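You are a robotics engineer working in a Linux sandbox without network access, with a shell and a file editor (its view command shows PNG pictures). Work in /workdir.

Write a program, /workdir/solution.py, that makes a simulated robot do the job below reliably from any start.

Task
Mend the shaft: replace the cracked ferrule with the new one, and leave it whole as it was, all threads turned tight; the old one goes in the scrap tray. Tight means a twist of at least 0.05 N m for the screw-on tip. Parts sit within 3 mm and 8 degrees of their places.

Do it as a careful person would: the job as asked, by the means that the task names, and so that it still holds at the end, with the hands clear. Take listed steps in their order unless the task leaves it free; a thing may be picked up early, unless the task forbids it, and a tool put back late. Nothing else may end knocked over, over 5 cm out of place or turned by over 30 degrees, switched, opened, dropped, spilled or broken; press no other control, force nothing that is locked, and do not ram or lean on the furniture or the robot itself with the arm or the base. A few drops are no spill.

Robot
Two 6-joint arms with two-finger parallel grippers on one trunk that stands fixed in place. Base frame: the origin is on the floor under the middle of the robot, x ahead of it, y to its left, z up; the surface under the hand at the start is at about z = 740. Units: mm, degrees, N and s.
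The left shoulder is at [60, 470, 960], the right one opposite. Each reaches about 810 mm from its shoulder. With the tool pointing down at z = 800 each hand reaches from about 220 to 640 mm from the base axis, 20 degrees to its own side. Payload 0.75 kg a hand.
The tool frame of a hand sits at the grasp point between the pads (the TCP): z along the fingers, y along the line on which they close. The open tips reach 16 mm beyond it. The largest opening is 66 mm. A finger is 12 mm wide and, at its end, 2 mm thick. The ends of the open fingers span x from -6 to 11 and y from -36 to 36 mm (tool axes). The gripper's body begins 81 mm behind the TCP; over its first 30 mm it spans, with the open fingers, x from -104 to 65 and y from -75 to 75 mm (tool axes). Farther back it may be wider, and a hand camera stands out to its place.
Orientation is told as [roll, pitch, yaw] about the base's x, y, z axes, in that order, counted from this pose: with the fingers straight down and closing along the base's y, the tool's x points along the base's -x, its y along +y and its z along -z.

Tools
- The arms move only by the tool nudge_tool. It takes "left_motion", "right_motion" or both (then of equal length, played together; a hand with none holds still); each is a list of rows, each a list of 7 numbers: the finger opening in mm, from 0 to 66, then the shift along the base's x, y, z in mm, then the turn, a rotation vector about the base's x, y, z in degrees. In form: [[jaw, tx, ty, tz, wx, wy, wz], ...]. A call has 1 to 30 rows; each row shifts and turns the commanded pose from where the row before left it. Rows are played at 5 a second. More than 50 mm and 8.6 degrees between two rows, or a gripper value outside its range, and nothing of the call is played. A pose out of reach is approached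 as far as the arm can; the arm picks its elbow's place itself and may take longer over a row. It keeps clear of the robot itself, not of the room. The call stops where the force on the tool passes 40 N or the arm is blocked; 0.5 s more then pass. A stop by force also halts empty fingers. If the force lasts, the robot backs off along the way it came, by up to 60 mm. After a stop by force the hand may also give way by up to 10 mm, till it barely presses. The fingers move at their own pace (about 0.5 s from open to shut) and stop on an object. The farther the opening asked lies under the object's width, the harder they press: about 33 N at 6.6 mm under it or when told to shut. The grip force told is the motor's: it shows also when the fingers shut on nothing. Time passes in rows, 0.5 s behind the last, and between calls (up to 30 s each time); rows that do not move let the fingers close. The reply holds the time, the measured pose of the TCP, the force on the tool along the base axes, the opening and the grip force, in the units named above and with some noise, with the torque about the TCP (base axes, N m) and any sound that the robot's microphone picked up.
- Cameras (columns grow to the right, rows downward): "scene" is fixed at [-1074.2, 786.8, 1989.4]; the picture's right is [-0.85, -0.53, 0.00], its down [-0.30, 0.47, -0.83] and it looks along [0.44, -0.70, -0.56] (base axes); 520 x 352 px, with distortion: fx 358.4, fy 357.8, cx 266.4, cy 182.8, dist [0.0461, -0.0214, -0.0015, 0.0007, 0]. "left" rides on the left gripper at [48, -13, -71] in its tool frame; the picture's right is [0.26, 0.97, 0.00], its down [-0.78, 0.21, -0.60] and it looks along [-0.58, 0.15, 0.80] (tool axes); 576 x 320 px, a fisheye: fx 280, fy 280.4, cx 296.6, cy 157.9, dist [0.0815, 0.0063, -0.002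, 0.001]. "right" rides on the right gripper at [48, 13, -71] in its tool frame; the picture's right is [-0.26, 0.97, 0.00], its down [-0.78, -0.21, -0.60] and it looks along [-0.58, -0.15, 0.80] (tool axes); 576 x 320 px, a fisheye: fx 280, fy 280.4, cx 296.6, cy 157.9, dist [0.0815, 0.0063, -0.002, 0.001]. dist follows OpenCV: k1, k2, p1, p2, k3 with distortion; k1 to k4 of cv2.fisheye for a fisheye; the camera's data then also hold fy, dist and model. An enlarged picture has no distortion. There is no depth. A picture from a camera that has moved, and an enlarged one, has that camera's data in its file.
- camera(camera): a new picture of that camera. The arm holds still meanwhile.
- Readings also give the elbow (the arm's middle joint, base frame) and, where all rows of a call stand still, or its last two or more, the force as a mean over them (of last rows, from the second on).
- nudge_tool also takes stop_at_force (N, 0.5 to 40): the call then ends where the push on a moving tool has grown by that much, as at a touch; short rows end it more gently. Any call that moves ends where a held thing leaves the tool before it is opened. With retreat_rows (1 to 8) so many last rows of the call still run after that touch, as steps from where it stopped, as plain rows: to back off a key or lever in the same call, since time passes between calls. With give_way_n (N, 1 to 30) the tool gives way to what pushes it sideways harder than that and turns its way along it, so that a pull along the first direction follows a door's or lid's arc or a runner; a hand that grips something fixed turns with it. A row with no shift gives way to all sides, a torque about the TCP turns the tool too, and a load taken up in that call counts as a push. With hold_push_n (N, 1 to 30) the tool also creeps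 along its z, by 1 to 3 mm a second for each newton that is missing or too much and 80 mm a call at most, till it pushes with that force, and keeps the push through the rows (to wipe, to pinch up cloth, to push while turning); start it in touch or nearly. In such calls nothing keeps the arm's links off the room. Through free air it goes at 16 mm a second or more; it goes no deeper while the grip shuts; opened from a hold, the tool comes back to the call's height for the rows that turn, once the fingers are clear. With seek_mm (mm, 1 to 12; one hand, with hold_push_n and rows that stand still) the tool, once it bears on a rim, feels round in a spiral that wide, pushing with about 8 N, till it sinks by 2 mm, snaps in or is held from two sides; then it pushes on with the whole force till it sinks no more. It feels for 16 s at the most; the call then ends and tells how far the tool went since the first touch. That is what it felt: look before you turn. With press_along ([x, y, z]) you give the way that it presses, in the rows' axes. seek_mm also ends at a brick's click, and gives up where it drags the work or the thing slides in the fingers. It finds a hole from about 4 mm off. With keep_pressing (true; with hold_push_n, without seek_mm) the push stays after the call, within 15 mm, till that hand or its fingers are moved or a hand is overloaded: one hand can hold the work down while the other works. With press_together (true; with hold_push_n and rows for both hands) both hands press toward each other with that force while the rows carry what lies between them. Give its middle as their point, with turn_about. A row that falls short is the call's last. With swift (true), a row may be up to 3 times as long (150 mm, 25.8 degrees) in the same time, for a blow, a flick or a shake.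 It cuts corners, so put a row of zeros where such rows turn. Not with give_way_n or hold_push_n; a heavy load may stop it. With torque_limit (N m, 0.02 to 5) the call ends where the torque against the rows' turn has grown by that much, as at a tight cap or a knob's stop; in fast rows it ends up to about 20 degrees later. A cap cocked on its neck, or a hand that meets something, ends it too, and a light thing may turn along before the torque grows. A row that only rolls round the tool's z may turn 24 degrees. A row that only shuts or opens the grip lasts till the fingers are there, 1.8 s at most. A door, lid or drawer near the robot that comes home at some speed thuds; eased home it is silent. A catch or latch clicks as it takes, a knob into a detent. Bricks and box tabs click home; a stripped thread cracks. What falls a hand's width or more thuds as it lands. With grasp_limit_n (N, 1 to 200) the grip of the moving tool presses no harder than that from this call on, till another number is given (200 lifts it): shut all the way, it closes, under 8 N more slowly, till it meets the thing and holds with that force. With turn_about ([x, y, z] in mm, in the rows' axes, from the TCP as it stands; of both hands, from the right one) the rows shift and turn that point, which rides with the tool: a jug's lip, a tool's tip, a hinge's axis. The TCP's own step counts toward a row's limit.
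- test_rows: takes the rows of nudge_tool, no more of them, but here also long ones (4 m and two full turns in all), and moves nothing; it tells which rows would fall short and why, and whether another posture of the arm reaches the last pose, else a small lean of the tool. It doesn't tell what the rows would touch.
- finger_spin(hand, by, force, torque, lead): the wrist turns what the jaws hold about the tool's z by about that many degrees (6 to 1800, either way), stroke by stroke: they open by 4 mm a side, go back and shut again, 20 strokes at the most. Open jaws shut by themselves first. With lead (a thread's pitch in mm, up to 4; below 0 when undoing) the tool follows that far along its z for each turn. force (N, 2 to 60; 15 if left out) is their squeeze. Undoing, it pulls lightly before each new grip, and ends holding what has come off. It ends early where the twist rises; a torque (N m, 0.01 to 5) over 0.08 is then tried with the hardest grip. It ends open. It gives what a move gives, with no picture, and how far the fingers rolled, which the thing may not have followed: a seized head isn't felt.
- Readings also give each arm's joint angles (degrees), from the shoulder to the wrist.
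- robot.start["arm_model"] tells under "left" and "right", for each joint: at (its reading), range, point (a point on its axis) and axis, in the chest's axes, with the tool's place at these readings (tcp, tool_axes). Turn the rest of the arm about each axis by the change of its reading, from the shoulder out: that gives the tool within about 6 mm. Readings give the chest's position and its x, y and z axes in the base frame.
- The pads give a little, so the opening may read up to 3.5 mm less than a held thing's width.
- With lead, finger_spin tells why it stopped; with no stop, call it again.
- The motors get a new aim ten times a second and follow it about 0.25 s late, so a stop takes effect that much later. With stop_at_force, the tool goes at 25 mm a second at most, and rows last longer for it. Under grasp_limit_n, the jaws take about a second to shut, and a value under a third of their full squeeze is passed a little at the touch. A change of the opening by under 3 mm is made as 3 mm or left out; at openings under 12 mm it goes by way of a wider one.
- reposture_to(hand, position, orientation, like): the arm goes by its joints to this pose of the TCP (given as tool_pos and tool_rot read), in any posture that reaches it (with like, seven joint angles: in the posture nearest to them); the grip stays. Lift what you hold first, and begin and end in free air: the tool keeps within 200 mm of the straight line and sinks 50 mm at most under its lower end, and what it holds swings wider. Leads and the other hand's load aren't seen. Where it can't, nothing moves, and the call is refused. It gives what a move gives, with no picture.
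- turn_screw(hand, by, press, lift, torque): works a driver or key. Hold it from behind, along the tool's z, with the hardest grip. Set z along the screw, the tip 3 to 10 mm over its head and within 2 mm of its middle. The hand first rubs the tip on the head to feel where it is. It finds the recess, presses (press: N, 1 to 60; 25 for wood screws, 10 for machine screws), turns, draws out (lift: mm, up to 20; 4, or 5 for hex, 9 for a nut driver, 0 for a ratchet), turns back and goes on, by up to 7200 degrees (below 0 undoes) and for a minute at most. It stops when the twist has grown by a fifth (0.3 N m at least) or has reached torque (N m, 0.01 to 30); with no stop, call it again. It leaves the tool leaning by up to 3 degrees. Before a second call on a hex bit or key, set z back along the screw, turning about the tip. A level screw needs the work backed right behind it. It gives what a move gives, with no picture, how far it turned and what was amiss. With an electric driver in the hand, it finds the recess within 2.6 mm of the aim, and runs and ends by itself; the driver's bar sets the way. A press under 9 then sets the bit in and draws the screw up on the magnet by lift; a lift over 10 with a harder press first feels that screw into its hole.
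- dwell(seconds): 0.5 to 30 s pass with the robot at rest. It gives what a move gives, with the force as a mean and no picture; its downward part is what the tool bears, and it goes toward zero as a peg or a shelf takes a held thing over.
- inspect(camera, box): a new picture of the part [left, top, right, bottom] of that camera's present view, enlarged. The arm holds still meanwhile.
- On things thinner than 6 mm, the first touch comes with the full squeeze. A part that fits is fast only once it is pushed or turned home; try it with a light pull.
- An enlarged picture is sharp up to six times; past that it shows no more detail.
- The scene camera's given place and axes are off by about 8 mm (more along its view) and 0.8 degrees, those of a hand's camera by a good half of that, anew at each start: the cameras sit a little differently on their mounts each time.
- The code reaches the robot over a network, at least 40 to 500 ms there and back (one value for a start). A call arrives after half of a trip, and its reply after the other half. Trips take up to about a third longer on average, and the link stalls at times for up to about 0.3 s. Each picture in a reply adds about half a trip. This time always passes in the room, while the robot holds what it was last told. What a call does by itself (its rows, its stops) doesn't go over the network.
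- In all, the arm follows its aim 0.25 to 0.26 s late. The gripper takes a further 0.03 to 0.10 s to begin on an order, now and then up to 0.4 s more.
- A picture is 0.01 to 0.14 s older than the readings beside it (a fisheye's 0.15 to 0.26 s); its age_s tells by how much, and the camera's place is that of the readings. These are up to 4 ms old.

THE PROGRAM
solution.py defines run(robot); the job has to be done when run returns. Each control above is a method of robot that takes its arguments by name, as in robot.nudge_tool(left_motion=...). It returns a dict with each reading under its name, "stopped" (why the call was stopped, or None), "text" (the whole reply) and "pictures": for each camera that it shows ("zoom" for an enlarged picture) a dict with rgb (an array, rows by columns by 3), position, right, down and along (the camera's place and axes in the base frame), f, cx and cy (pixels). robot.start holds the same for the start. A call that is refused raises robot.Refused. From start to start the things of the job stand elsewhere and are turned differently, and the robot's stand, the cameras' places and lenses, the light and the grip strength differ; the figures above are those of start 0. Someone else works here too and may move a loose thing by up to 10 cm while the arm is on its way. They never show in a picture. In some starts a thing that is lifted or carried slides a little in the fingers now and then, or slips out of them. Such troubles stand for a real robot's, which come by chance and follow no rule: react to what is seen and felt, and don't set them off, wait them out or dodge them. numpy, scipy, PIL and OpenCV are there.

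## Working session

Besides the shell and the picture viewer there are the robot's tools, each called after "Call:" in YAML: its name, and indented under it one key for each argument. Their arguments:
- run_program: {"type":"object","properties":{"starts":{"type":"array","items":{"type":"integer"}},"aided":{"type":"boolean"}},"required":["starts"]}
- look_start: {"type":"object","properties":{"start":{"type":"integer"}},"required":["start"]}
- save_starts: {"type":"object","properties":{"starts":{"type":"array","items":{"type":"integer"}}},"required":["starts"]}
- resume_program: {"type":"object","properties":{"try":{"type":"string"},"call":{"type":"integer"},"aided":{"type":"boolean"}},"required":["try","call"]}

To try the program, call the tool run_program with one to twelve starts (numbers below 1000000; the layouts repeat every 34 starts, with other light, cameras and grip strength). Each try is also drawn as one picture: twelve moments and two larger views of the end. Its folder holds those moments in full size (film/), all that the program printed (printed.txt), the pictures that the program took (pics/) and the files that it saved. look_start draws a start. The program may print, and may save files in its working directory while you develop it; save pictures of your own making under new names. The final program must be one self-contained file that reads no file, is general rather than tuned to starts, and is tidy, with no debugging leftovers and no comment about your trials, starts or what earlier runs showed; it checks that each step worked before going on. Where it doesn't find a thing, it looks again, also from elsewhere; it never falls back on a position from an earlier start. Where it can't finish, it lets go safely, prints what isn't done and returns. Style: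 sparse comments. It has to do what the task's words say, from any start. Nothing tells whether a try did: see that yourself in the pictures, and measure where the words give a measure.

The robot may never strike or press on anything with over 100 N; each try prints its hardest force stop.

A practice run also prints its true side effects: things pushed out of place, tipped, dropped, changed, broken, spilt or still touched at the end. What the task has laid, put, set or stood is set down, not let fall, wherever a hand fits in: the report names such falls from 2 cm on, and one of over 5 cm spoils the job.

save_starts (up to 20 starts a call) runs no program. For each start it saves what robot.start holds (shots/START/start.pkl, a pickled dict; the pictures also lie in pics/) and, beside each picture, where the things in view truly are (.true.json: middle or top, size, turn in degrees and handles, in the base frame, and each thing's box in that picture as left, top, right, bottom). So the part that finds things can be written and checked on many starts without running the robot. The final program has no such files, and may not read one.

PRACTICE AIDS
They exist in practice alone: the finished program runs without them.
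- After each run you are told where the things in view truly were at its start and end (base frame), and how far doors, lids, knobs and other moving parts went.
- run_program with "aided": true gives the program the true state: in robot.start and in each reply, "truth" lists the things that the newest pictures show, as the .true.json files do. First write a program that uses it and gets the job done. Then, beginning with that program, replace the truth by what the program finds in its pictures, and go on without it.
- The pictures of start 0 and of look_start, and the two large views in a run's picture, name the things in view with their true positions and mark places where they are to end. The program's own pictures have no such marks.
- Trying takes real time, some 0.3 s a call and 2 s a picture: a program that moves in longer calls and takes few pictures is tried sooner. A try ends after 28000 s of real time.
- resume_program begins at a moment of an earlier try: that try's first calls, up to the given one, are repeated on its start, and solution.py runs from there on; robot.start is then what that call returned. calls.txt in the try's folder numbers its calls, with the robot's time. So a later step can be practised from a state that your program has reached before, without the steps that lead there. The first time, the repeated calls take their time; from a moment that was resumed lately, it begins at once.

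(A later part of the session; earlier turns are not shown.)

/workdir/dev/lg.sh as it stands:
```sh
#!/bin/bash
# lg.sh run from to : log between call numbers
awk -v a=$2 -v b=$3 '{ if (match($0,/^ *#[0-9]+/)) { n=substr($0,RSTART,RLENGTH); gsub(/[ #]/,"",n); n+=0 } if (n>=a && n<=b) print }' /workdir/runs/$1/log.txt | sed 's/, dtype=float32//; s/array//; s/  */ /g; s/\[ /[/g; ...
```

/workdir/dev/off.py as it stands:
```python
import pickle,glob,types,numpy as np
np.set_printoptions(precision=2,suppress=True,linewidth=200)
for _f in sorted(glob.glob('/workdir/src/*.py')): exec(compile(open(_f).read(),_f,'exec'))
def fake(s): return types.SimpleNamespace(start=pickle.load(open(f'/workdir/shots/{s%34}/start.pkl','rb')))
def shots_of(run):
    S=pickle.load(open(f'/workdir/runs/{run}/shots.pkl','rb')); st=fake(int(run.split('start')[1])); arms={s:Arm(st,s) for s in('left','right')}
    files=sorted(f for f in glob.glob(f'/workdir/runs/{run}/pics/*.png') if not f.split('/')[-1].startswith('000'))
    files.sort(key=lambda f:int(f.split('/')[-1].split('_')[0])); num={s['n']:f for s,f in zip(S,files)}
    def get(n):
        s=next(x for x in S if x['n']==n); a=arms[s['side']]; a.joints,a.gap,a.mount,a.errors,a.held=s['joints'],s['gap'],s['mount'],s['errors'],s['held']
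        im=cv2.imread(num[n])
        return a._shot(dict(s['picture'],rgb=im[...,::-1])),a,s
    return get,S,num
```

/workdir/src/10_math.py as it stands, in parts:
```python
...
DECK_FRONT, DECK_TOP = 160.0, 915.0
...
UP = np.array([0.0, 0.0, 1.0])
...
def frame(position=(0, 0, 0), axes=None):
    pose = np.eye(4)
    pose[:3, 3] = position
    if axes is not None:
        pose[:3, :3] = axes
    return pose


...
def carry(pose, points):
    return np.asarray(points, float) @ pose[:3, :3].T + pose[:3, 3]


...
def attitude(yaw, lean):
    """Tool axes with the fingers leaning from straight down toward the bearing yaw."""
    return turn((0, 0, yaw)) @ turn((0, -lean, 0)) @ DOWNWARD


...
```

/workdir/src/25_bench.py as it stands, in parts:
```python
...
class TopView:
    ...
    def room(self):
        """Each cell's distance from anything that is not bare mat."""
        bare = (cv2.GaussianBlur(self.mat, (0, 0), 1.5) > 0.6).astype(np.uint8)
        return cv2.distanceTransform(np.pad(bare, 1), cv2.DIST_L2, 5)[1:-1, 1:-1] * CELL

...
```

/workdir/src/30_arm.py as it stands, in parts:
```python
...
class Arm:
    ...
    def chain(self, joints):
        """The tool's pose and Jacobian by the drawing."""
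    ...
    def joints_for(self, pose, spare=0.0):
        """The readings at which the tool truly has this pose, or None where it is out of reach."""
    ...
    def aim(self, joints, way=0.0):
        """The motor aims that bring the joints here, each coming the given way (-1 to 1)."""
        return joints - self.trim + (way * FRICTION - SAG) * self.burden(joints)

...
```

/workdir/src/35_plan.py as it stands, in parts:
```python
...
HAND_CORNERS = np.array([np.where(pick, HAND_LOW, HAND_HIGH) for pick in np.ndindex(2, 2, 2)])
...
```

```bash
cd /workdir && cat > dev/t.py <<'EOF'
exec(open('/workdir/dev/off.py').read())
get,S,num=shots_of('043_start157')
shot,a,s=get(318); print(a.errors)
tip=s['block'][:3,3]+(-175.5,-41.9,11.87)
tool=frame(tip,attitude(-135,34.8))@frame(-16*UP)
j=a.joints_for(tool); print(j)
for name,p in (('true',tool),('read',a.chain(j)[0]),('cmd',a.chain(a.aim(j))[0])):
    c=carry(p,HAND_CORNERS); room=np.maximum(c[...,0]-DECK_FRONT,c[...,2]-DECK_TOP)
    print(name,p[:3,3],room.min(0)[-6:],c.reshape(-1,3)[room.argmin()])
EOF
python3 dev/t.py; cat dev/cover.py | head -40; ls dev; dev/lg.sh 043_start162 276 288 | cut -c1-110
```

```text
[-1.41  0.51 -0.32  3.26 -1.64 -2.03 -0.33 15.03  4.81]
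[  61.76   46.01   85.39   43.71   50.48 -104.67]
true [218.13 -15.54 765.01] [34.79 28.96 24.31 14.07 74.97 55.44] [174.07 -25.66 906.12]
read [204.72 -24.51 759.69] [22.48 16.61 14.07 -0.51 64.04 43.73] [159.49 -38.58 900.09]
cmd [208.1  -30.49 771.27] [25.33 19.4  16.25  0.92 66.79 45.56] [160.92 -41.17 911.33]
import sys,json,time; sys.path.insert(0,'/workdir/dev')
from off import *
import off
def things(s):
    T={}
    for c in('scene','left','right'):
        for t in json.load(open(f'/workdir/shots/{s}/pics/000_{c}.true.json'))['things']: T[t['name']]=t
    return T
def setup(s):
    T=things(s); r=fake(s); r.Refused=KeyError; j=Job(r); b=j.bench
    k=[n for n in('cracked ferrule','brass collar','screw-on tip') if n in T]
    if s==19: T.setdefault('ferrule leaflet',dict(centre=[770,70],yaw=-90))
    if not k or 'scrap tray' not in T or 'ferrule leaflet' not in T: return None
    b.block=frame((*T[k[0]]['centre'][:2],TABLE))
    t=T['scrap tray']; b.tray=frame((*t['centre'][:2],TABLE),turn(UP*t['yaw']))
    t=T['ferrule leaflet']; A=turn(UP*(t['yaw']+90)); b.leaflet=(frame(np.r_[t['centre'][:2],TABLE]-A[:,0]*96.5,A),215)
    bare=(beyond(b.block,BLOCK,plane(0))>0)&(beyond(b.tray,TRAY,plane(0))>0)&(b.clearance(plane(0))>0)&(GRID[...,0]>b.block[0,3]-170)&(abs(GRID[...,1]-b.block[1,3])<300)
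    j.board=None
    if 'tip parts board' in T:
        t=T['tip parts board']; j.board=frame((*t['centre'][:2],TABLE),turn(UP*t['yaw'])); bare&=beyond(j.board,(140,130),plane(0))>0
    b.room=cv2.distanceTransform(np.pad(bare.astype(np.uint8),1),cv2.DIST_L2,5)[1:-1,1:-1]*CELL
    j.arms.sort(key=lambda arm: norm(arm.shoulder-b.block[:3,3])-15*arm.sign); j.worker=j.arms[0]
    return j
def cases(n,seed=0):
    rng=np.random.default_rng(seed); J={s:setup(s) for s in range(34)}; S=[s for s in J if J[s]]
    while n:
        s=int(rng.choice(S)); j=J[s]; b=j.bench
        for p in j.parts: p.pose=None
        p=j.parts[rng.choice([1,2,2,3,3])]; R=p.rests()
        axes=R[0] if rng.random()<{10:.1,4:.7,6:.4}[p.half] else turn(UP*rng.uniform(0,360))@turn((0,90,0))
        xy=b.block[:2,3]+rng.normal(0,75,2); pt=np.r_[xy,TABLE]; z=0
        p.pose=frame(pt+UP*p.depth(axes),axes); o=p.outline(p.pose)
        if b.clearance(o*(1,1,0)+UP*TABLE).min()<-6 or xy[0]<230: continue
        if beyond(b.block,BLOCK,pt)<0:
            if norm(xy-b.block[:2,3])<18: continue
            z=25
        elif beyond(b.block,BLOCK,o).min()<0: continue
        elif beyond(b.tray,TRAY,o).max()<-3: z=4
        elif beyond(b.tray,TRAY,o).min()<0: continue
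        elif j.board is not None and beyond(j.board,(140,130),pt)<0: z=9
base.py
cover.py
cover2.py
cover3.py
cover4.py
dbg.py
ed.py
exp1.py
exp10.py
exp11.py
exp12.py
exp2.py
exp3.py
exp4.py
exp5.py
exp6.py
exp7.py
exp8.py
exp9.py
exp_common.py
ffit.py
geo.py
geo2.py
geo3.py
geo4.py
grid.py
kfit.py
kin.py
lg.sh
loops.py
mk.sh
mont.py
mos.py
mounts.pkl
off.py
plot.py
poses.pkl
round.py
sagfit.py
simarm.py
sk.sh
slides.py
stats.py
t.py
t1.py
t11.py
t12.py
t2.py
t3.py
t4.py
t5.py
t6.py
t6s.py
t7.py
t8.py
t9.py
tight.py
tile.py
tools_list.py
 #276 413s l [18.91 106.15 155.48] y-45 l-0.1 F [-2.64 2.57 -0.46] M [-0.06, -0.03, 0.0] g 26.2 0.2 
 #277 415s l [18.57 106.51 59.01] y-45 l0.1 F [0.6 -0.2 1.6] M [0.03, 0.11, 0.01] g 26.2 0.0 
 > see_loose tip
 FIND #278 tip 0.95 [455.85 155.34 745.62] tilt 0.0 col1 cr0 
 #279 417s l [18.79 106.38 22.23] y-45 l0.3 F [-0.1 -0.1 1.5] M [0.04, 0.07, 0.02] g 26.2 0.0 
 > see_loose tip
 FIND #280 tip 0.98 [455.66 155.36 745.43] tilt 0.0 col1 cr0 
 #281 418s l [18.93 106.49 19.23] y-45 l0.3 F [0.93 -0.69 1.29] M [0.07, 0.1, 0.03] g 26.2 0.0 
 #282 420s l [17.28 108.99 3.2] y-45 l-0.3 F [-1.8 1.5 1.2] M [-0.07, -0.03, -0.01] g 26.2 0.1 
 #283 421s l [17.65 108.89 2.41] y-45 l-0.3 F [-1.5 2.2 1.1] M [0.1, 0.03, 0.01] g 26.2 0.0 
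 #284 422s l [19.15 107.17 2.65] y-45 l0.2 F [1.4 0.1 -0.6] M [0.12, 0.12, 0.0] g 26.2 0.0 
 #285 424s l [18.75 107.72 2.55] y-45 l0.1 F [-0.2 -0.1 0.3] M [-0.06, -0.08, -0.06] g 26.2 0.0 
 #286 425s l [18.41 107.85 2.28] y-45 l-0.0 F [0.53 -0.05 0.05] M [0.09, 0.06, -0.03] g 0.0 14.2 
 TROUBLE the fingers missed the tip
> recover tip
 #287 426s l [17.38 108.39 2.4] y-45 l-0.3 F [0.37 -0.37 0.15] M [0.11, 0.05, 0.03] g 23.2 0.0 
 #288 428s l [17.07 107.87 153.15] y-45 l-0.5 F [0.7 0.2 -1.9] M [-0.06, -0.08, 0.06] g 23.2 0.1 
```

```bash
cd /workdir && wc -l src/*.py && cat src/35_plan.py
```

```text
  121 src/10_math.py
  227 src/20_vision.py
  120 src/25_bench.py
  104 src/27_parts.py
  256 src/30_arm.py
  173 src/35_plan.py
  662 src/40_job.py
 1663 total
# ---------------------------------------------------------------- planning

CRUISE, APPROACH = 155.0, 55.0
GRIP_OPENING = 26.0
LEANS = (-35, 45)
YAWS = range(-180, 180, 15)
MAKESHIFT = 100  # the cost of a grip or placing that is good only for moving a part elsewhere
FINGER_BOXES = [(-1.2 - 0.36 * d, 8.7 + 0.23 * d, 14.8 + 0.42 * d, 16 - d, 18 - d) for d in range(2, 50, 2)]
BODY_BOXES = [(-25, 30, 39, -81, -32), (-22, 22, 76, -110, -81), (-112, -20, 24, -140, -94),
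              (20, 70, 28, -95, -62), (-35, 35, 35, -230, -105)]
HAND_LOW = np.array([(x, -y, z) for x, _, y, z, _ in FINGER_BOXES + BODY_BOXES])
HAND_HIGH = np.array([(x, y, z) for _, x, y, _, z in FINGER_BOXES + BODY_BOXES])
HAND_CORNERS = np.array([np.where(pick, HAND_LOW, HAND_HIGH) for pick in np.ndindex(2, 2, 2)])


def aloft(tool):
    return raised(tool, max(0.0, CRUISE - height_of(tool)))


def backed(tool, height):
    """Raised, and drawn back as far as keeps the place in the camera's view."""
    lean = lean_of(inverse(tool))
    way = attitude(yaw_of(tool), lean - np.clip(lean, -20, 12))[:, 2]
    return frame(way * height / way[2]) @ tool


def rim(size):
    corners = np.array([(1, 1, 2), (1, -1, 2), (-1, -1, 2), (-1, 1, 2)]) * size / 2
    return np.vstack([np.linspace(a, b, 14, endpoint=False) for a, b in zip(corners, np.roll(corners, 1, 0))])


def beyond(pose, size, points):
    """How far points lie outside a rectangle, seen from above."""
    return (abs(carry(inverse(pose), points)[..., :2]) - np.divide(size[:2], 2)).max(-1)


def cheapest(options):
    return min(options, key=lambda option: option[0], default=(np.inf, None))


def grip_pose(part, yaw, lean, roll=0):
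    """The tool's pose with the part between the ends of the pads."""
    standing = part.pose[2, 2] > 0.5
    across = np.interp(abs(lean), (0, 20), (0.8, 3.7)) if part.domed and standing else 3.7
    pose = frame(part.pose[:3, 3], attitude(yaw, lean) @ turn((roll, 0, 0))) @ frame((-across, 0, 2 - FINGERTIP))
    lowest = carry(pose, [(-1.2, 0, FINGERTIP), (8.6, 0, FINGERTIP)])[:, 2].min() - abs(roll) / 10
    return raised(pose, TABLE + part.foot() + (max(2.6, part.half - 3) if standing else 2.3) - lowest)


def gripped(tool, part):
    """The pose that the part takes in the tool as the fingers shut on its sides or on its ends."""
    held = inverse(tool) @ part.pose
    endwise = round(held[1, 2])
    return frame(held[:3, 3] * (1, 0, 1), turn((-90 * endwise, 0, 0)) if endwise else attitude(0, lean_of(held)).T)


def span_of(part, held):
    return 2 * (part.half if round(held[1, 2]) else RADIUS)


def stance_for(arm, tip):
    """The least lean at which the hand swings round the tip with a bent elbow; the swing's first and last yaw."""
    for elbow in (47, 37, 30):
        for lean in (0, 18, 24, 30):
            half = 60 if lean else 120
            yaws = arm.outward(tip.pose[:3, 3]) + np.linspace(-half, half, 5)
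            tools = [grip_pose(tip, yaw, lean) for yaw in yaws]
            postures = [arm.joints_for(tool, 2) for tool in tools + [aloft(tool) for tool in tools]]
            if all(joints is not None for joints in postures) and np.min(postures[:5], 0)[2] > elbow:
                return lean, yaws[0], yaws[-1]
    raise Trouble("the shaft is out of reach")


class Bench:
    """What stands on the bench, and the grips and placings that keep clear of it."""

    def __init__(self, parts):
        self.parts = parts
        self.block = self.tray = self.leaflet = self.room = self.mat = None

    def seat(self, part):
        return frame(carry(self.block, UP * (part.seat + part.half)))

    def in_tray(self, part):
        return self.tray is not None and beyond(self.tray, TRAY, part.pose[:3, 3]) < -3 and part.foot() < 10

    def hide_shaft(self, shot):
        shot.cover(carry(self.block, np.r_[rim((16, 16, 30)), rim((16, 16, 124))]), 3)
        return shot

    def is_shaft(self, point):
        return norm(point[:2] - self.block[:2, 3]) < 4

    def obstacles(self, part, point):
        points = [carry(self.block, rim(BLOCK))]
        if not self.is_shaft(point):
            points += [carry(self.block, arc(UP * z, RADIUS + 1, 0, 180, 5)[:, :3]) for z in range(30, 119, 8)]
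        if self.tray is not None:
            points.append(carry(self.tray, rim(TRAY)))
        points += [other.outline(other.pose) for other in self.parts
                   if other is not part and other.pose is not None and not other.mounted]
        return np.vstack(points)

    def clearance(self, points):
        """How far each point is from the robot's deck, the wall and the leaflet, which leans back from its foot."""
        x, _, z = np.moveaxis(points, -1, 0)
        room = np.minimum(self.block[0, 3] + BENCH_DEPTH - x, np.maximum(x - DECK_FRONT, z - DECK_TOP))
        if self.leaflet is None:
            return room
        x, y, z = np.moveaxis(carry(inverse(self.leaflet[0]), points), -1, 0)
        return np.minimum(room, np.maximum(0.53 * z - 0.81 * x + 2, abs(y) - self.leaflet[1]))

    def strain(self, arm, tool, obstacles):
        """The cost of a tool pose: high near obstacles and joint limits, infinite where it cannot be."""
        joints = arm.joints_for(tool, 3)
        if joints is None or arm.joints_for(aloft(tool), 2) is None:
            return np.inf
        local = carry(inverse(tool), obstacles)[:, None]
        gap = np.linalg.norm(local - np.clip(local, HAND_LOW, HAND_HIGH), axis=2).min()
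        corners = carry(tool, HAND_CORNERS)
        gap = min(gap, self.clearance(corners).min(), 2 * (corners[:, -len(BODY_BOXES):, 2].min() - TABLE))
        spare = np.minimum(joints - JOINT_LOW, JOINT_HIGH - joints)
        return 100 / gap + ((10, 10, 90, 10, 10, 10) / spare).sum() + abs(joints[5]) / 100 if gap > 0.2 else np.inf

    def placing(self, arm, part, held, point):
        """The best way, as (cost, tool pose), to set a held part down at a point, upright if it can be."""
        obstacles, options = self.obstacles(part, point), []
        for quarter in (0, 1, -1, 2):
            wanted = wrap(lean_of(held) + 90 * quarter)
            wrong = abs(round(held[1, 2])) or (abs(quarter) if part.domed else quarter % 2)
            lean = wanted if self.is_shaft(point) else np.clip(wanted, *LEANS)
            if abs(wanted - lean) > 16 or self.is_shaft(point) and (wrong or not -8 < lean < 36):
                continue
            for yaw in YAWS:
                axes = attitude(yaw, lean)
                tool = frame(point + UP * part.depth(axes @ held[:3, :3]) - axes @ held[:3, 3], axes)
                cost = self.strain(arm, tool, obstacles) + MAKESHIFT * wrong + abs(wanted - lean)
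                if wrong == 1:  # it should lie so that the next grip can stand it up
                    onward = frame(point + 15 * UP, attitude(bearing(-axes @ held[:3, 2]), LEANS[1]))
                    cost += min(self.strain(arm, onward, obstacles), 60)
                options.append((cost, tool))
        return cheapest(options)

    def grip(self, arm, part, point, liked=10, roll=0):
        """The best grip, as (cost, tool pose), that lets the part be set down at the point."""
        obstacles, options = self.obstacles(part, part.pose[:3, 3]), []
        for lean in {liked, *range(0 if part.mounted else LEANS[0], LEANS[1] + 1, 5)}:
            if abs(part.pose[2, 2]) > 0.5:
                groups = [[(yaw, MAKESHIFT * (lean < 0 < part.pose[2, 2])) for yaw in YAWS]]
            else:
                groups = [[(bearing(part.pose[:, 2]) + side + skew, skew and MAKESHIFT + abs(skew))
                           for skew in range(-20, 21, 10)] for side in range(0, 360, 90)]
            for group in groups:
                tools = [(extra, grip_pose(part, yaw, lean, roll)) for yaw, extra in group]
                cost, tool = cheapest([(extra + self.strain(arm, tool, obstacles), tool) for extra, tool in tools])
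                if cost < cheapest(options)[0] and self.strain(arm, backed(tool, APPROACH), obstacles) < np.inf:
                    cost += self.placing(arm, part, gripped(tool, part), point)[0]
                    options.append((cost + abs(lean - liked) * (0.3 if part.domed else 0.1), tool))
        return cheapest(options)

    def spots(self, arms):
        """Bare places on the mat within these arms' reach, the best first."""
        score = np.minimum(self.room, 40) - 0.1 * abs(np.linalg.norm(GRID - self.block[:2, 3], axis=2) - 110)
        score[self.room < 20] = -np.inf
        score += 0.3 * np.minimum(self.clearance(plane(0)), 78)
        for arm in arms:
            score -= 0.2 * np.maximum(abs(np.linalg.norm(GRID - arm.shoulder[:2], axis=2) - 440) - 80, 0)
        for part in self.parts:
            if part.pose is not None:
                score[np.linalg.norm(GRID - part.pose[:2, 3], axis=2) < 55] = -np.inf
        return [np.r_[GRID[cell], TABLE] for value, cell in peaks(score, 6, 30) if value > -np.inf]
```

```bash
cd /workdir && cat src/40_job.py
```

```text
# ---------------------------------------------------------------- the job

SQUEEZE, FIRM_SQUEEZE, HARDEST = 20, 28, 200
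TOUCH = 5.0
TIGHT = 0.06  # the twist asked for, plus the wrist's own friction


class Job:
    def __init__(self, robot):
        self.arms = [Arm(robot, side) for side in ("left", "right")]
        self.old = Part("cracked ferrule", 80, 20, 4.2, 4.7, WHITE)
        self.new = Part("new ferrule", 80, 20, 4.2, 4.7, WHITE)
        self.collar = Part("collar", 100, 8, 2.85, 3.45, BRASS)
        self.tip = Part("tip", 108, 12, 2.85, 3.45, BLUE)
        self.parts = [self.old, self.new, self.collar, self.tip]
        self.bench = Bench(self.parts)
        self.arm = self.worker = self.arms[0]
        self.stance = None
        self.outlooks = cycle([(300, 55), (300, 20), (220, 60)])
        self.troubles = (Trouble, robot.Refused)

    # ---- moving about

    def rise(self):
        if self.arm.height < CRUISE - 10:
            self.arm.glide(aloft(self.arm.pose), 20)

    def go(self, goal, jaw=None):
        """Up, across and down."""
        arm = self.arm
        if norm(arm.miss(goal)[:2]) > 12 or norm(untwist(inverse(arm.pose) @ goal)[3:]) > 20:
            self.rise()
            arm.jaw = arm.jaw if jaw is None else jaw
            arm.travel(aloft(goal))
        arm.jaw = arm.jaw if jaw is None else jaw
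        if norm(arm.miss(goal)) > 4 and min(arm.height, height_of(goal)) < CRUISE - 1 or norm(arm.miss(goal)) > 15:
            arm.glide(goal, 15)

    def use(self, arm):
        """Hand the bench over to this arm."""
        if arm is not self.arm:
            self.rise()
            self.arm.retire()
            self.arm = arm
        if not arm.sightings:
            self.learn()

    # ---- looking

    def level(self):
        return max([80] + [part.seat + 2 * part.half for part in self.parts if part.mounted])

    def fit_block(self, block, wide=False):
        """A close picture of the block, the block's pose in the camera and the support for it."""
        arm, level = self.arm, self.level()
        shot = arm.zoom(carry(block, np.r_[rim((40, 66, 25)), rim((15, 15, 126))]), 25 if wide else 4)
        if arm.load:
            shot.cover(arm.load.outline(arm.pose @ arm.held, 0.7), 2)

        def model(eye):
            return block_edges(eye, level)

        guess = inverse(arm.eye) @ block
        if wide:
            guesses = [frame(unit(guess[:3, 3]) * depth) @ guess @ twist([0, 0, 25, x, y, z]) @ frame(-25 * UP)
                       for depth in (-8, 8) for x in (-3, 0, 3) for y in (-3, 0, 3) for z in (-4, 0, 4)]
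            fits = [fit_edges(shot, model, pose, [15, 15, 15, 5, 5, 5], (16, 12, 8, 5, 3, 2))
                    for pose in search_edges(shot, model, guesses, 130, keep=4, shrink=4)]
        else:
            fits = [fit_edges(shot, model, pose, [4, 4, 4, 1, 1, 1], anchor=guess)
                    for pose in [guess] + search_edges(shot, model, [guess], 40)]
        return (shot, *max(fits, key=lambda fit: fit[1]))

    def see_block(self):
        """Look at the block and true the arm on it."""
        for wide in (False, True):
            shot, seen, support = self.fit_block(self.bench.block, wide)
            if support > 0.6:
                self.arm.calibrate(seen, self.bench.block)
                shot.eye = self.bench.block @ inverse(seen)
                return shot
        raise Trouble("the clamp block is not in sight")

    def learn(self):
        """Calibrate the arm in use on its fingertips and on the block, seen from three sides."""
        arm, bench = self.arm, self.bench
        middle = carry(bench.block, 42 * UP)
        for swing, near in product((0, 35, -35, 70, -70), (bench.block, None)):
            self.go(arm.viewpoint(middle, 175, swing, 6), 40)
            if not arm.find_mount():
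                continue
            guess = sight_shaft(arm.look(), near)[1]
            _, seen, support = self.fit_block(frame(guess[:3, 3], bench.block[:3, :3]), wide=True)
            if support > 0.65:
                break
        else:
            raise Trouble("the shaft was not found")
        if arm is self.worker:
            found = arm.eye @ seen
            bench.block = frame((*found[:2, 3], TABLE), turn(UP * bearing(found[:, 0])))
        arm.calibrate(seen, bench.block)
        for swing in (50, -50):
            self.go(arm.viewpoint(carry(bench.block, 70 * UP), CRUISE, swing, 20))
            self.see_block()

    def survey(self, centre, span, count):
        """Pictures that together cover the bench round a centre."""
        arm, bench = self.arm, self.bench
        cells = np.array([(x, y, TABLE) for x, y in GRID[::14, ::14].reshape(-1, 2)])
        cells = cells[(abs(cells - centre)[:, :2].max(1) < span) & (abs(cells[:, 0] - 400) < 190)
                      & (bench.clearance(cells) > -2)]
        poses = [frame((x, y, TABLE + 260), attitude(arm.outward((x, y)) + arm.sign * swing, lean))
                 for x in (290, 360, 430) for y in centre[1] + np.arange(-240, 241, 60)
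                 for swing in (-30, 0, 30, 60) for lean in (-22, -6)]
        poses = [pose for pose in poses if arm.joints_for(pose, 4) is not None and arm.sign * pose[1, 3] > -150]
        if not arm.load:
            self.rise()
            arm.set_jaw(66)
        lens, gains = arm.look(), []
        for pose in poses:
            local = carry(inverse(pose @ arm.mount), cells)
            gains.append(lens.shows(lens.project(local)) * (310 / np.linalg.norm(local, axis=1)) ** 3)
        have, shots = np.zeros(len(cells)), []
        for _ in range(min(count, len(poses))):
            best = int(np.sqrt(have + np.array(gains)).sum(1).argmax())
            have += gains.pop(best)
            self.go(poses.pop(best))
            shots.append(bench.hide_shaft(arm.look()))
        return shots

    def map_bench(self, count=6):
        """Find the tray, the leaflet and the bare mat."""
        bench = self.bench
        shots = self.survey(bench.block[:3, 3], 300, count)
        mats = [mat for mat in map(Shot.mat_colour, shots) if mat is not None]
        if not mats:
            raise Trouble("the bench mat was not found")
        bench.mat = np.median(mats, 0)
        ground = TopView(shots, 3)
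        bench.leaflet, bench.room = ground.leaflet() or bench.leaflet, ground.room()
        score, tray = TopView(shots, 15).tray()
        bench.tray = tray if score > 0.5 else None
        return shots

    def go_and_see(self, point, liked=0):
        """Go where the shaft does not hide the point, if there is such a place."""
        arm, options = self.arm, []
        for swing in (liked, 0, 45, -45):
            for pose in arm.viewpoints(point, CRUISE, swing, 4):
                if self.bench.clearance(carry(pose, HAND_CORNERS)).min() > 15:
                    sight = np.linspace(point, carry(pose, arm.mount[:3, 3]), 40)
                    sight = sight[sight[:, 2] < TABLE + 125] - self.bench.block[:3, 3]
                    options.append((-min(np.linalg.norm(sight[:, :2], axis=1).min(), 35), pose))
                    break
        if options:
            self.go(cheapest(options)[1], None if arm.load else 50)
        return bool(options)

    def examine(self, part, point, swing):
        """Look closely for the part round a point on the bench."""
        if not self.go_and_see(point, swing):
            return False
        shot = self.bench.hide_shaft(self.arm.zoom(point + rim((56, 56, 0))))
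        for support, pose in part.find(shot, [frame(point, axes) for axes in part.rests()], 22):
            taken = any(norm(other.pose[:2, 3] - pose[:2, 3]) < 10 for other in self.parts
                        if other is not part and other.pose is not None)
            tried = sum(norm(place - pose[:2, 3]) < 12 for place in part.reaches) > 1
            if support > 0.6 and not taken and not tried and part.is_like(shot, pose, self.bench.mat):
                part.pose = pose
                return True
        return False

    def search(self, part, shots, swing):
        """Examine the specks of the part's colour that these pictures show, and the top of the block."""
        bench, view, cells = self.bench, TopView(shots, 4 + part.half), plane(4 + part.half)
        score = view.specks(part.hue) * view.bounds() * (bench.clearance(plane(0)) > 4)
        score[GRID[..., 0] > bench.block[0, 3] + 170] *= 0.3
        score[beyond(bench.block, BLOCK, cells) < 9] *= 0.3
        if bench.tray is not None:
            score[abs(beyond(bench.tray, TRAY, cells)) < 12] *= 0.4
        points = [cells[cell] for value, cell in peaks(score, 8, 20) if value > 0]
        points += [carry(bench.block, (0, y, BLOCK[2] + part.half)) for y in (-20, 20)]
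        return any(self.examine(part, point, swing) for point in points)

    def locate(self, part):
        """Find a loose part: where it was last, else anywhere on the bench."""
        self.use(self.worker)
        if part.pose is not None and any(self.examine(part, part.pose[:3, 3], swing) for swing in (0, 45)):
            return
        part.pose = None
        for arm, count, swing in ((self.worker, 7, 0), (self.worker, 14, -45), (self.arms[1], 10, 0)):
            self.use(arm)
            if self.search(part, self.map_bench(count), swing):
                return
        part.reaches = []
        raise Trouble("the %s was not found" % part.name)

    def see_loose(self, part):
        sight = unit(part.pose[:3, 3] - self.arm.eye[:3, 3])
        guesses = [frame(sight * depth) @ part.pose for depth in (0, -5, 5)]
        support, pose = part.find(self.arm.zoom(part.outline(part.pose, 8)), guesses, 8)[0]
        if support < 0.42:
            raise Trouble("the %s is no longer where it was" % part.name)
        part.pose = pose

    def unmask(self, shot):
        """Mask no more of a picture than the fingers' ends, to see what is between them."""
        shot.clear[:] = 1
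        for hull in finger_hulls(self.arm.gap + 2.5)[:2]:
            shot.cover(carry(self.arm.pose, hull), 0)
        return shot

    def see_on_shaft(self, part, low=0.0, high=None):
        """Look for the part on the shaft; gives its lift over its seat, or None."""
        shot, seat = self.unmask(self.see_block()), self.bench.seat(part)
        high = STUD_TOP - part.seat if high is None else high
        fits = [fit_edges(shot, part.edges_on_stud, inverse(shot.eye) @ raised(seat, lift),
                          (0.15, 0.15, 2, 0.3, 0.3, 0.01), (8, 5, 3, 2)) for lift in np.arange(low, high + 0.1)]
        for seen, support in sorted(fits, key=lambda fit: -fit[1]):
            pose = shot.eye @ seen
            *aside, lift = pose[:3, 3] - seat[:3, 3]
            in_line = norm(aside) < 2.5 and lift > -2
            if support > 0.35 and in_line and part.has_colour(shot, pose, self.bench.mat, WOOD):
                part.pose = raised(seat, max(lift, 0.0))
                return float(lift)
        return None

    def check_shaft(self, part):
        """The part's lift as seen from the side, or None where it is not on the shaft."""
        self.use(self.worker)
        for swing in (0, 40):
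            self.go(self.arm.viewpoint(carry(self.bench.block, 60 * UP), 150, swing, 26), 50)
            lift = self.see_on_shaft(part)
            if lift is not None:
                break
        if lift is None and part.mounted:
            part.pose = None
        part.mounted = lift is not None
        return lift

    def see_held(self):
        """Refit the pose of a part that is held by its sides."""
        arm, part = self.arm, self.arm.load
        if round(arm.held[1, 2]):
            return
        shot = self.unmask(arm.zoom(part.outline(arm.pose @ arm.held, 6)))
        back, lean = inverse(arm.mount), lean_of(arm.held)
        guesses = [back @ frame(arm.held[:3, 3] * (1, 0, 1) + slide * UP, attitude(0, lean + change).T)
                   for slide in (0, -4, 4) for change in (0, -6, 6, -12, 12, -20, 20)]
        fits = []
        for slid in guesses[:1] + search_edges(shot, part.edges, guesses, 90, keep=5):
            held = arm.mount @ slid
            guess = back @ frame(held[:3, 3], attitude(0, lean_of(held)).T)
            fits.append(fit_edges(shot, part.edges, guess, (3, 0.5, 3, 0.05, 0.7, 0.01)))
        seen, support = max(fits, key=lambda fit: fit[1] + 0.05 * (fit is fits[0]))
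        if support > 0.4:
            arm.held = arm.mount @ seen

    def is_bare(self, point, hue, radius):
        """Whether nothing but this colour shows round a point."""
        if not self.go_and_see(point):
            return False
        shot = self.arm.look()
        points = np.stack([arc(point, ring, 0, 180, 24)[:, :3] for ring in np.linspace(3, radius, 6)])
        tones = shot.tones(points, self.bench.mat)[shot.shows(shot.pixels(points))]
        return len(tones) > 40 and (likeness(tones, hue, 0.14) > 0.37).mean() > 0.96

    # ---- handling

    def close_in(self, part, tool):
        """Bring the open fingers to their place round a part."""
        leeway = 1.0 if part.pose[2, 2] < 0.5 else 0.3 + 0.2 * part.half
        if not self.arm.settle(tool, 1.0, leeway):
            raise Trouble("the hand does not come to rest at the %s" % part.name)

    def shut(self, part, squeeze=SQUEEZE):
        arm = self.arm
        span = span_of(part, gripped(arm.pose, part))
        arm.set_jaw(0, grasp_limit_n=squeeze)
        if arm.gap > span + 0.5:
            arm.set_jaw(0)
        if not span - 4 < arm.gap < span + 2.5:
            raise Trouble("the fingers missed the %s" % part.name)

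    def hold(self, part):
        self.arm.load, self.arm.held = part, gripped(self.arm.pose, part)
        part.mounted, part.pose, part.reaches = False, None, []

    def let_go(self):
        arm = self.arm
        if arm.load:
            arm.load.pose, arm.load = arm.pose @ arm.held, None
        arm.set_jaw(np.clip(arm.gap + 10, GRIP_OPENING - 3, GRIP_OPENING + 4))

    def lower(self, goal, step, further):
        """Step straight down to the goal and this much further; gives the height left at a touch, or None."""
        arm = self.arm
        for height in np.arange(-arm.miss(goal)[2] - step, -further - step, -step):
            arm.glide(raised(goal, height), 2, free=False)
            if arm.force[2] > TOUCH:
                return -arm.miss(goal)[2]
        return None

    def pick(self, part, tool):
        """Take a part from the bench, steering by the camera on the way down."""
        arm = self.arm
        part.reaches.append(part.pose[:2, 3])
        grip = inverse(part.pose) @ tool
        height = 2 * part.depth(part.pose) + 7
        self.go(backed(tool, APPROACH), max(GRIP_OPENING, span_of(part, inverse(grip)) + 10))
        self.see_loose(part)
        arm.glide(backed(part.pose @ grip, height), 15)
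        self.see_loose(part)
        arm.glide(backed(part.pose @ grip, height - 3), 3, rest=2)
        arm.glide(backed(part.pose @ grip, 2.5), 5)
        self.close_in(part, part.pose @ grip)
< truncated lines 317-322 >
        arm, part = self.arm, self.arm.load
        self.go(raised(tool, 20))
        self.see_held()
        tool = raised(tool, point[2] + part.depth(tool @ arm.held) - (tool @ arm.held)[2, 3])
        arm.glide(raised(tool, 5), 3)
        self.lower(tool, 1.5, 6)
        self.let_go()
        arm.glide(raised(arm.pose, 22), 6)

    def put_away(self, into_tray=False):
        """Set the held part down in the tray or on bare mat, with a last look at the place."""
        arm, bench = self.arm, self.bench
        for last_try in (False, False, True):
            if into_tray:
                points = [] if bench.tray is None else [carry(bench.tray, TRAY_FLOOR * UP)]
            else:
                points = bench.spots({arm, self.worker})
            options = []
            for rank, point in enumerate(points):
                cost, tool = bench.placing(arm, arm.load, arm.held, point)
                options.append((cost + rank, tool, point))
            if cheapest(options)[0] < np.inf:
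                _, tool, point = cheapest(options)
                if self.is_bare(point, *((STEEL, 28) if into_tray else (MAT, 18))) or last_try:
                    return self.set_down(tool, point)
            self.map_bench()
        if not into_tray:
            raise Trouble("there is no place for the %s" % arm.load.name)
        self.put_away()

    def park(self, part):
        """Stand a loose part on the mat where the working arm can take it well."""
        options = []
        for arm in self.arms:
            for spot, roll in product(self.bench.spots({arm, self.worker})[:3], (0, -12, 12)):
                cost, tool = self.bench.grip(arm, part, spot, roll=roll)
                options.append((cost + 15 * (arm is not self.worker) + MAKESHIFT * bool(roll), tool, arm))
        if cheapest(options)[0] == np.inf:
            raise Trouble("no hand can get at the %s" % part.name)
        _, tool, arm = cheapest(options)
        self.use(arm)
        self.pick(part, tool)
        self.put_away()

    def fetch(self, part, point, arms):
        """Get a loose part into one of these hands with a grip that suits the point where it is to go."""
        for _ in range(5):
            self.locate(part)
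            for arm in arms:
                cost, tool = self.bench.grip(arm, part, point, self.stance[0] if part.domed else 12)
                if cost < (1.9 if part.cracked else 0.9) * MAKESHIFT:
                    self.use(arm)
                    return self.pick(part, tool)
            self.park(part)
        raise Trouble("the %s could not be taken up" % part.name)

    def reach_on_shaft(self, part, yaw, lean):
        """Bring the open fingers round a part on the shaft."""
        arm = self.arm
        self.go(raised(grip_pose(part, yaw, lean), max(2 * part.half + 8, 124 - part.foot())), GRIP_OPENING)
        lift = part.foot() - part.seat
        if self.see_on_shaft(part, max(lift - 2, 0), lift + 1) is None:
            raise Trouble("the %s is not where it was on the shaft" % part.name)
        arm.glide(raised(grip_pose(part, yaw, lean), 2), 5)
        self.see_block()
        self.close_in(part, grip_pose(part, yaw, lean))

    def draw_off(self, part):
        """Lift the gripped part straight off the stud."""
        arm = self.arm
        start, clear = arm.pose, STUD_TOP + 8 - part.foot()
        self.hold(part)
        for height in np.linspace(0, clear, int(clear / 12) + 2)[1:]:
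            arm.glide(raised(start, height), 2.5, free=False)
        self.rise()
        self.see_held()

    def put_on(self, part):
        """Lower the held part over the stud till it bears."""
        arm, bench = self.arm, self.bench
        seat, over = carry(bench.block, UP * part.seat), STUD_TOP - part.seat
        goal = None
        for _ in range(8):
            cost, tool = bench.placing(arm, part, arm.held, seat)
            lean = wrap(2 * lean_of(arm.held)) / 2
            if cost == np.inf or part.domed and abs(lean - self.stance[0]) > 40:
                break
            yaw = self.stance[2] if part.domed and abs(lean - self.stance[0]) < 2.5 else yaw_of(tool)
            last, goal = goal, frame(seat + UP * part.half, attitude(yaw, lean)) @ frame(-arm.held[:3, 3])
            self.go(raised(goal, over + 14))
            if last is None:
                self.see_held()
                continue
            self.see_block()
            arm.settle(raised(goal, over + 5), 1.0, 1.5, 4)
            self.see_block()
            arm.settle(raised(goal, over + 3), 0.5, 1.5, 12)
            lift = self.lower(raised(goal, over), 1.5, 5.5)
            if part.domed and (lift is None or lift < -0.9):
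                return
            if lift is None:
                arm.glide(raised(goal, 1), 1.5, free=False)
                self.lower(goal, 1.5, 2)
                return
            goal = None
        self.put_away()
        raise Trouble("the %s does not go onto the shaft" % part.name)

    # ---- the thread

    def stroke(self, angle):
        """Swing the hand round the shaft, following the thread if the fingers are shut."""
        arm, block = self.arm, self.bench.block
        rise = PITCH * angle / 360 * (arm.jaw == 0)
        shares = np.linspace(0, 1, int(abs(angle) / (6 if self.stance[0] else 21)) + 2)
        if self.stance[0]:
            path = [arm.joints_for(block @ twist(share * np.r_[rise * UP, angle * UP]) @ inverse(block) @ arm.pose)
                    for share in shares[1:]]
            arm.follow([joints for joints in path if joints is not None], rest=int(arm.jaw > 0), free=arm.jaw > 0)
        else:
            aim = arm.aim(arm.joints_for(raised(arm.pose, rise)))
            arm.play([aim + np.eye(6)[5] * arm.sign * angle * share for share in shares])

    def swing_back(self, yaw):
        """Open and return to this yaw for a new grip on the tip; gives the tip's lift."""
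        arm, tip = self.arm, self.tip
        lean, first, last = self.stance
        self.let_go()
        middle = (first + last) / 2
        self.stroke(yaw - middle - wrap(yaw_of(arm.pose) - middle))
        before = tip.foot() - tip.seat
        lift = self.see_on_shaft(tip, before - 3, before + 2)
        if lift is None:
            raise Trouble("the tip is not where it was on the shaft")
        self.close_in(tip, grip_pose(tip, yaw, lean))
        return lift

    def comes_free(self):
        """Try the gripped tip with a light pull."""
        arm, tip = self.arm, self.tip
        start, before = arm.pose, tip.pose
        for height in np.arange(2, 8, 1.2):
            arm.glide(raised(start, height), 2, free=False)
            if arm.force[2] < -TOUCH - 1:
                return False
            if -arm.miss(start)[2] > 3:
                break
        low = tip.foot() - tip.seat
        lift = self.see_on_shaft(tip, low, low + 6)
        if lift is not None and lift < low + 2:
            return False
        tip.pose = raised(before, 0.4 - arm.miss(start)[2])
        return True

    def unscrew(self):
        lean, first, last = self.stance
        self.reach_on_shaft(self.tip, first, lean)
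        for _ in range(int(3600 / (last - first))):
            self.shut(self.tip, FIRM_SQUEEZE if self.tip.foot() < self.tip.seat + 0.3 else SQUEEZE)
            self.stroke(last - first)
            if self.tip.foot() > self.tip.seat + 3.9 and self.comes_free():
                return self.draw_off(self.tip)
            self.swing_back(first)
        raise Trouble("the tip does not come off")

    def screw_on(self):
        """Turn the tip, which is between the fingers, down till the twist keeps over the mark."""
        arm, tip = self.arm, self.tip
        _, first, last = self.stance
        lifts, per_turn = [tip.foot() - tip.seat], int(np.ceil(360 / (last - first)))
        excess = 0.0
        for _ in range(int(4000 / (last - first))):
            near_home = lifts[-1] < 1.6
            stalled = len(lifts) > per_turn and lifts[-1] > lifts[-1 - per_turn] - 0.3
            self.shut(tip, (HARDEST if stalled else FIRM_SQUEEZE) if near_home else SQUEEZE)
            if stalled and not near_home:
                self.lower(arm.pose, 1.0, 3)
            grip, left = carry(inverse(arm.pose), tip.pose[:3, 3]), last - first
            while left > 3 and norm((carry(arm.pose, grip) - tip.pose[:3, 3])[:2]) < 2.5:
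                angle = min(left, (5 if excess else 20) if near_home or stalled else 360)
                self.stroke(-angle)
                left -= angle
                excess = max(0.0, excess + min(arm.resistance() - TIGHT, 0.05))
                if excess > 0.16:
                    self.let_go()
                    return near_home
            lifts.append(self.swing_back(last))
        return False

    # ---- the steps

    def find_shaft(self, _):
        """Look over the bench with both hands; the one nearer to the shaft does the work."""
        sightings, (inward, yaw) = [], next(self.outlooks)
        for arm in self.arms:
            self.arm = arm
            arm.errors, arm.sightings = np.zeros(9), []
            arm.sync()
            arm.travel(frame(arm.shoulder + (260, -inward * arm.sign, 60), attitude(-yaw * arm.sign, -10)))
            sightings.append(sight_shaft(arm.look()))
        block = self.bench.block = max(sightings, key=lambda sighting: sighting[0])[1]
        self.arms.sort(key=lambda arm: norm(arm.shoulder - block[:3, 3]) - 15 * arm.sign)
        self.worker, self.arm = self.arms
        for part in (self.old, self.collar, self.tip):
            part.mounted = True
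        self.use(self.worker)
        for part in (self.old, self.collar, self.tip):
            part.pose = self.bench.seat(part)
        self.stance = stance_for(self.worker, self.tip)

    def take_off(self, part):
        self.use(self.worker)
        arm, bench = self.arm, self.bench
        if part.mounted and part.domed:
            self.unscrew()
        elif part.mounted:
            points = bench.spots([arm])
            if part.cracked and bench.tray is not None:
                points.insert(0, carry(bench.tray, TRAY_FLOOR * UP))
            tools = (bench.grip(arm, part, point) for point in points)
            tool = next((tool for cost, tool in tools if cost < np.inf), None)
            if tool is None:
                raise Trouble("there is no place for the %s" % part.name)
            self.reach_on_shaft(part, yaw_of(tool), lean_of(inverse(tool)))
            self.shut(part)
            self.draw_off(part)
        if arm.load:
            self.put_away(into_tray=part.cracked)
        else:
            self.locate(part)

    def scrap(self, part):
        """See that the part is in the tray, and put it there if it is not."""
        for _ in range(4):
            if self.arm.load:
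                self.put_away(into_tray=True)
            self.use(self.worker)
            for count in (6, 14):
                self.map_bench(count)
                if self.bench.tray is not None:
                    break
            else:
                raise Trouble("the scrap tray was not found")
            self.locate(part)
            if self.bench.in_tray(part):
                return
            self.fetch(part, carry(self.bench.tray, TRAY_FLOOR * UP), self.arms)
        raise Trouble("the %s does not stay in the tray" % part.name)

    def fit(self, part):
        arm, bench = self.worker, self.bench
        if self.arm.load and self.arm is not arm:
            self.put_away()
        if not part.mounted:
            if not arm.load:
                self.fetch(part, carry(bench.block, UP * part.seat), [arm])
            self.put_on(part)
            part.mounted, part.pose, arm.load = True, arm.pose @ arm.held, None
        elif not part.domed and part.foot() > part.seat + 1.2:
            self.reach_on_shaft(part, arm.outward(part.pose[:3, 3]) + 40, 20)
            self.shut(part)
            arm.glide(raised(arm.pose, part.seat - part.foot() - 1), 1.5, free=False)
        if part.domed:
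            self.tighten()
        else:
            self.let_go()
        arm.glide(raised(arm.pose, max(130 - arm.height, 5)), 6)
        lift = self.check_shaft(part)
        if lift is None or lift > 1.2:
            raise Trouble("the %s is not in its place" % part.name)

    def tighten(self):
        arm, (lean, _, last) = self.arm, self.stance
        if arm.jaw or norm(turn_vector(arm.pose[:3, :3] @ attitude(last, lean).T)) > 4:
            self.let_go()
            arm.glide(raised(arm.pose, 15), 4)
            self.reach_on_shaft(self.tip, last, lean)
        if not self.screw_on():
            self.rise()
            self.unscrew()
            raise Trouble("the tip does not screw home")

    def recover(self, part):
        """Get into free air and see whether the part is on the shaft."""
        arm = self.arm
        if not arm.load:
            self.let_go()
        self.rise()
        arm.sync()
        if part and not arm.load and not (part.cracked and self.new.mounted or part is self.new and self.old.mounted):
            self.check_shaft(part)

    def attempt(self, step, part):
        for tries_left in range(5, -1, -1):
            try:
                if tries_left < 5:
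                    self.recover(part)
                return step(part)
            except self.troubles:
                if not tries_left:
                    raise

    def leave(self):
        """Set down what is still held and take the hand clear."""
        arm = self.arm
        if arm.load:
            with suppress(*self.troubles):
                self.put_away()
        with suppress(*self.troubles):
            if arm.load:
                self.lower(raised(arm.pose, -arm.height), 3, 0)
        with suppress(*self.troubles):
            self.let_go()
            self.rise()
            arm.retire()

    def work(self):
        steps = [("find the shaft", self.find_shaft, None),
                 ("find the new ferrule", self.locate, self.new),
                 ("unscrew the tip and set it aside", self.take_off, self.tip),
                 ("set the collar aside", self.take_off, self.collar),
                 ("take off the cracked ferrule", self.take_off, self.old),
                 ("put it in the scrap tray", self.scrap, self.old),
                 ("fit the new ferrule", self.fit, self.new),
                 ("fit the collar", self.fit, self.collar),
                 ("screw the tip on tight", self.fit, self.tip),
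                 ("check the scrap tray", self.scrap, self.old)]
        try:
            while steps:
                self.attempt(*steps[0][1:])
                steps.pop(0)
        except Exception as trouble:
            print("Stopped: %s. Not done: %s." % (trouble, ", ".join(step[0] for step in steps)))
        else:
            print("The shaft is mended and the cracked ferrule is in the scrap tray.")
        self.leave()


def run(robot):
    Job(robot).work()
```

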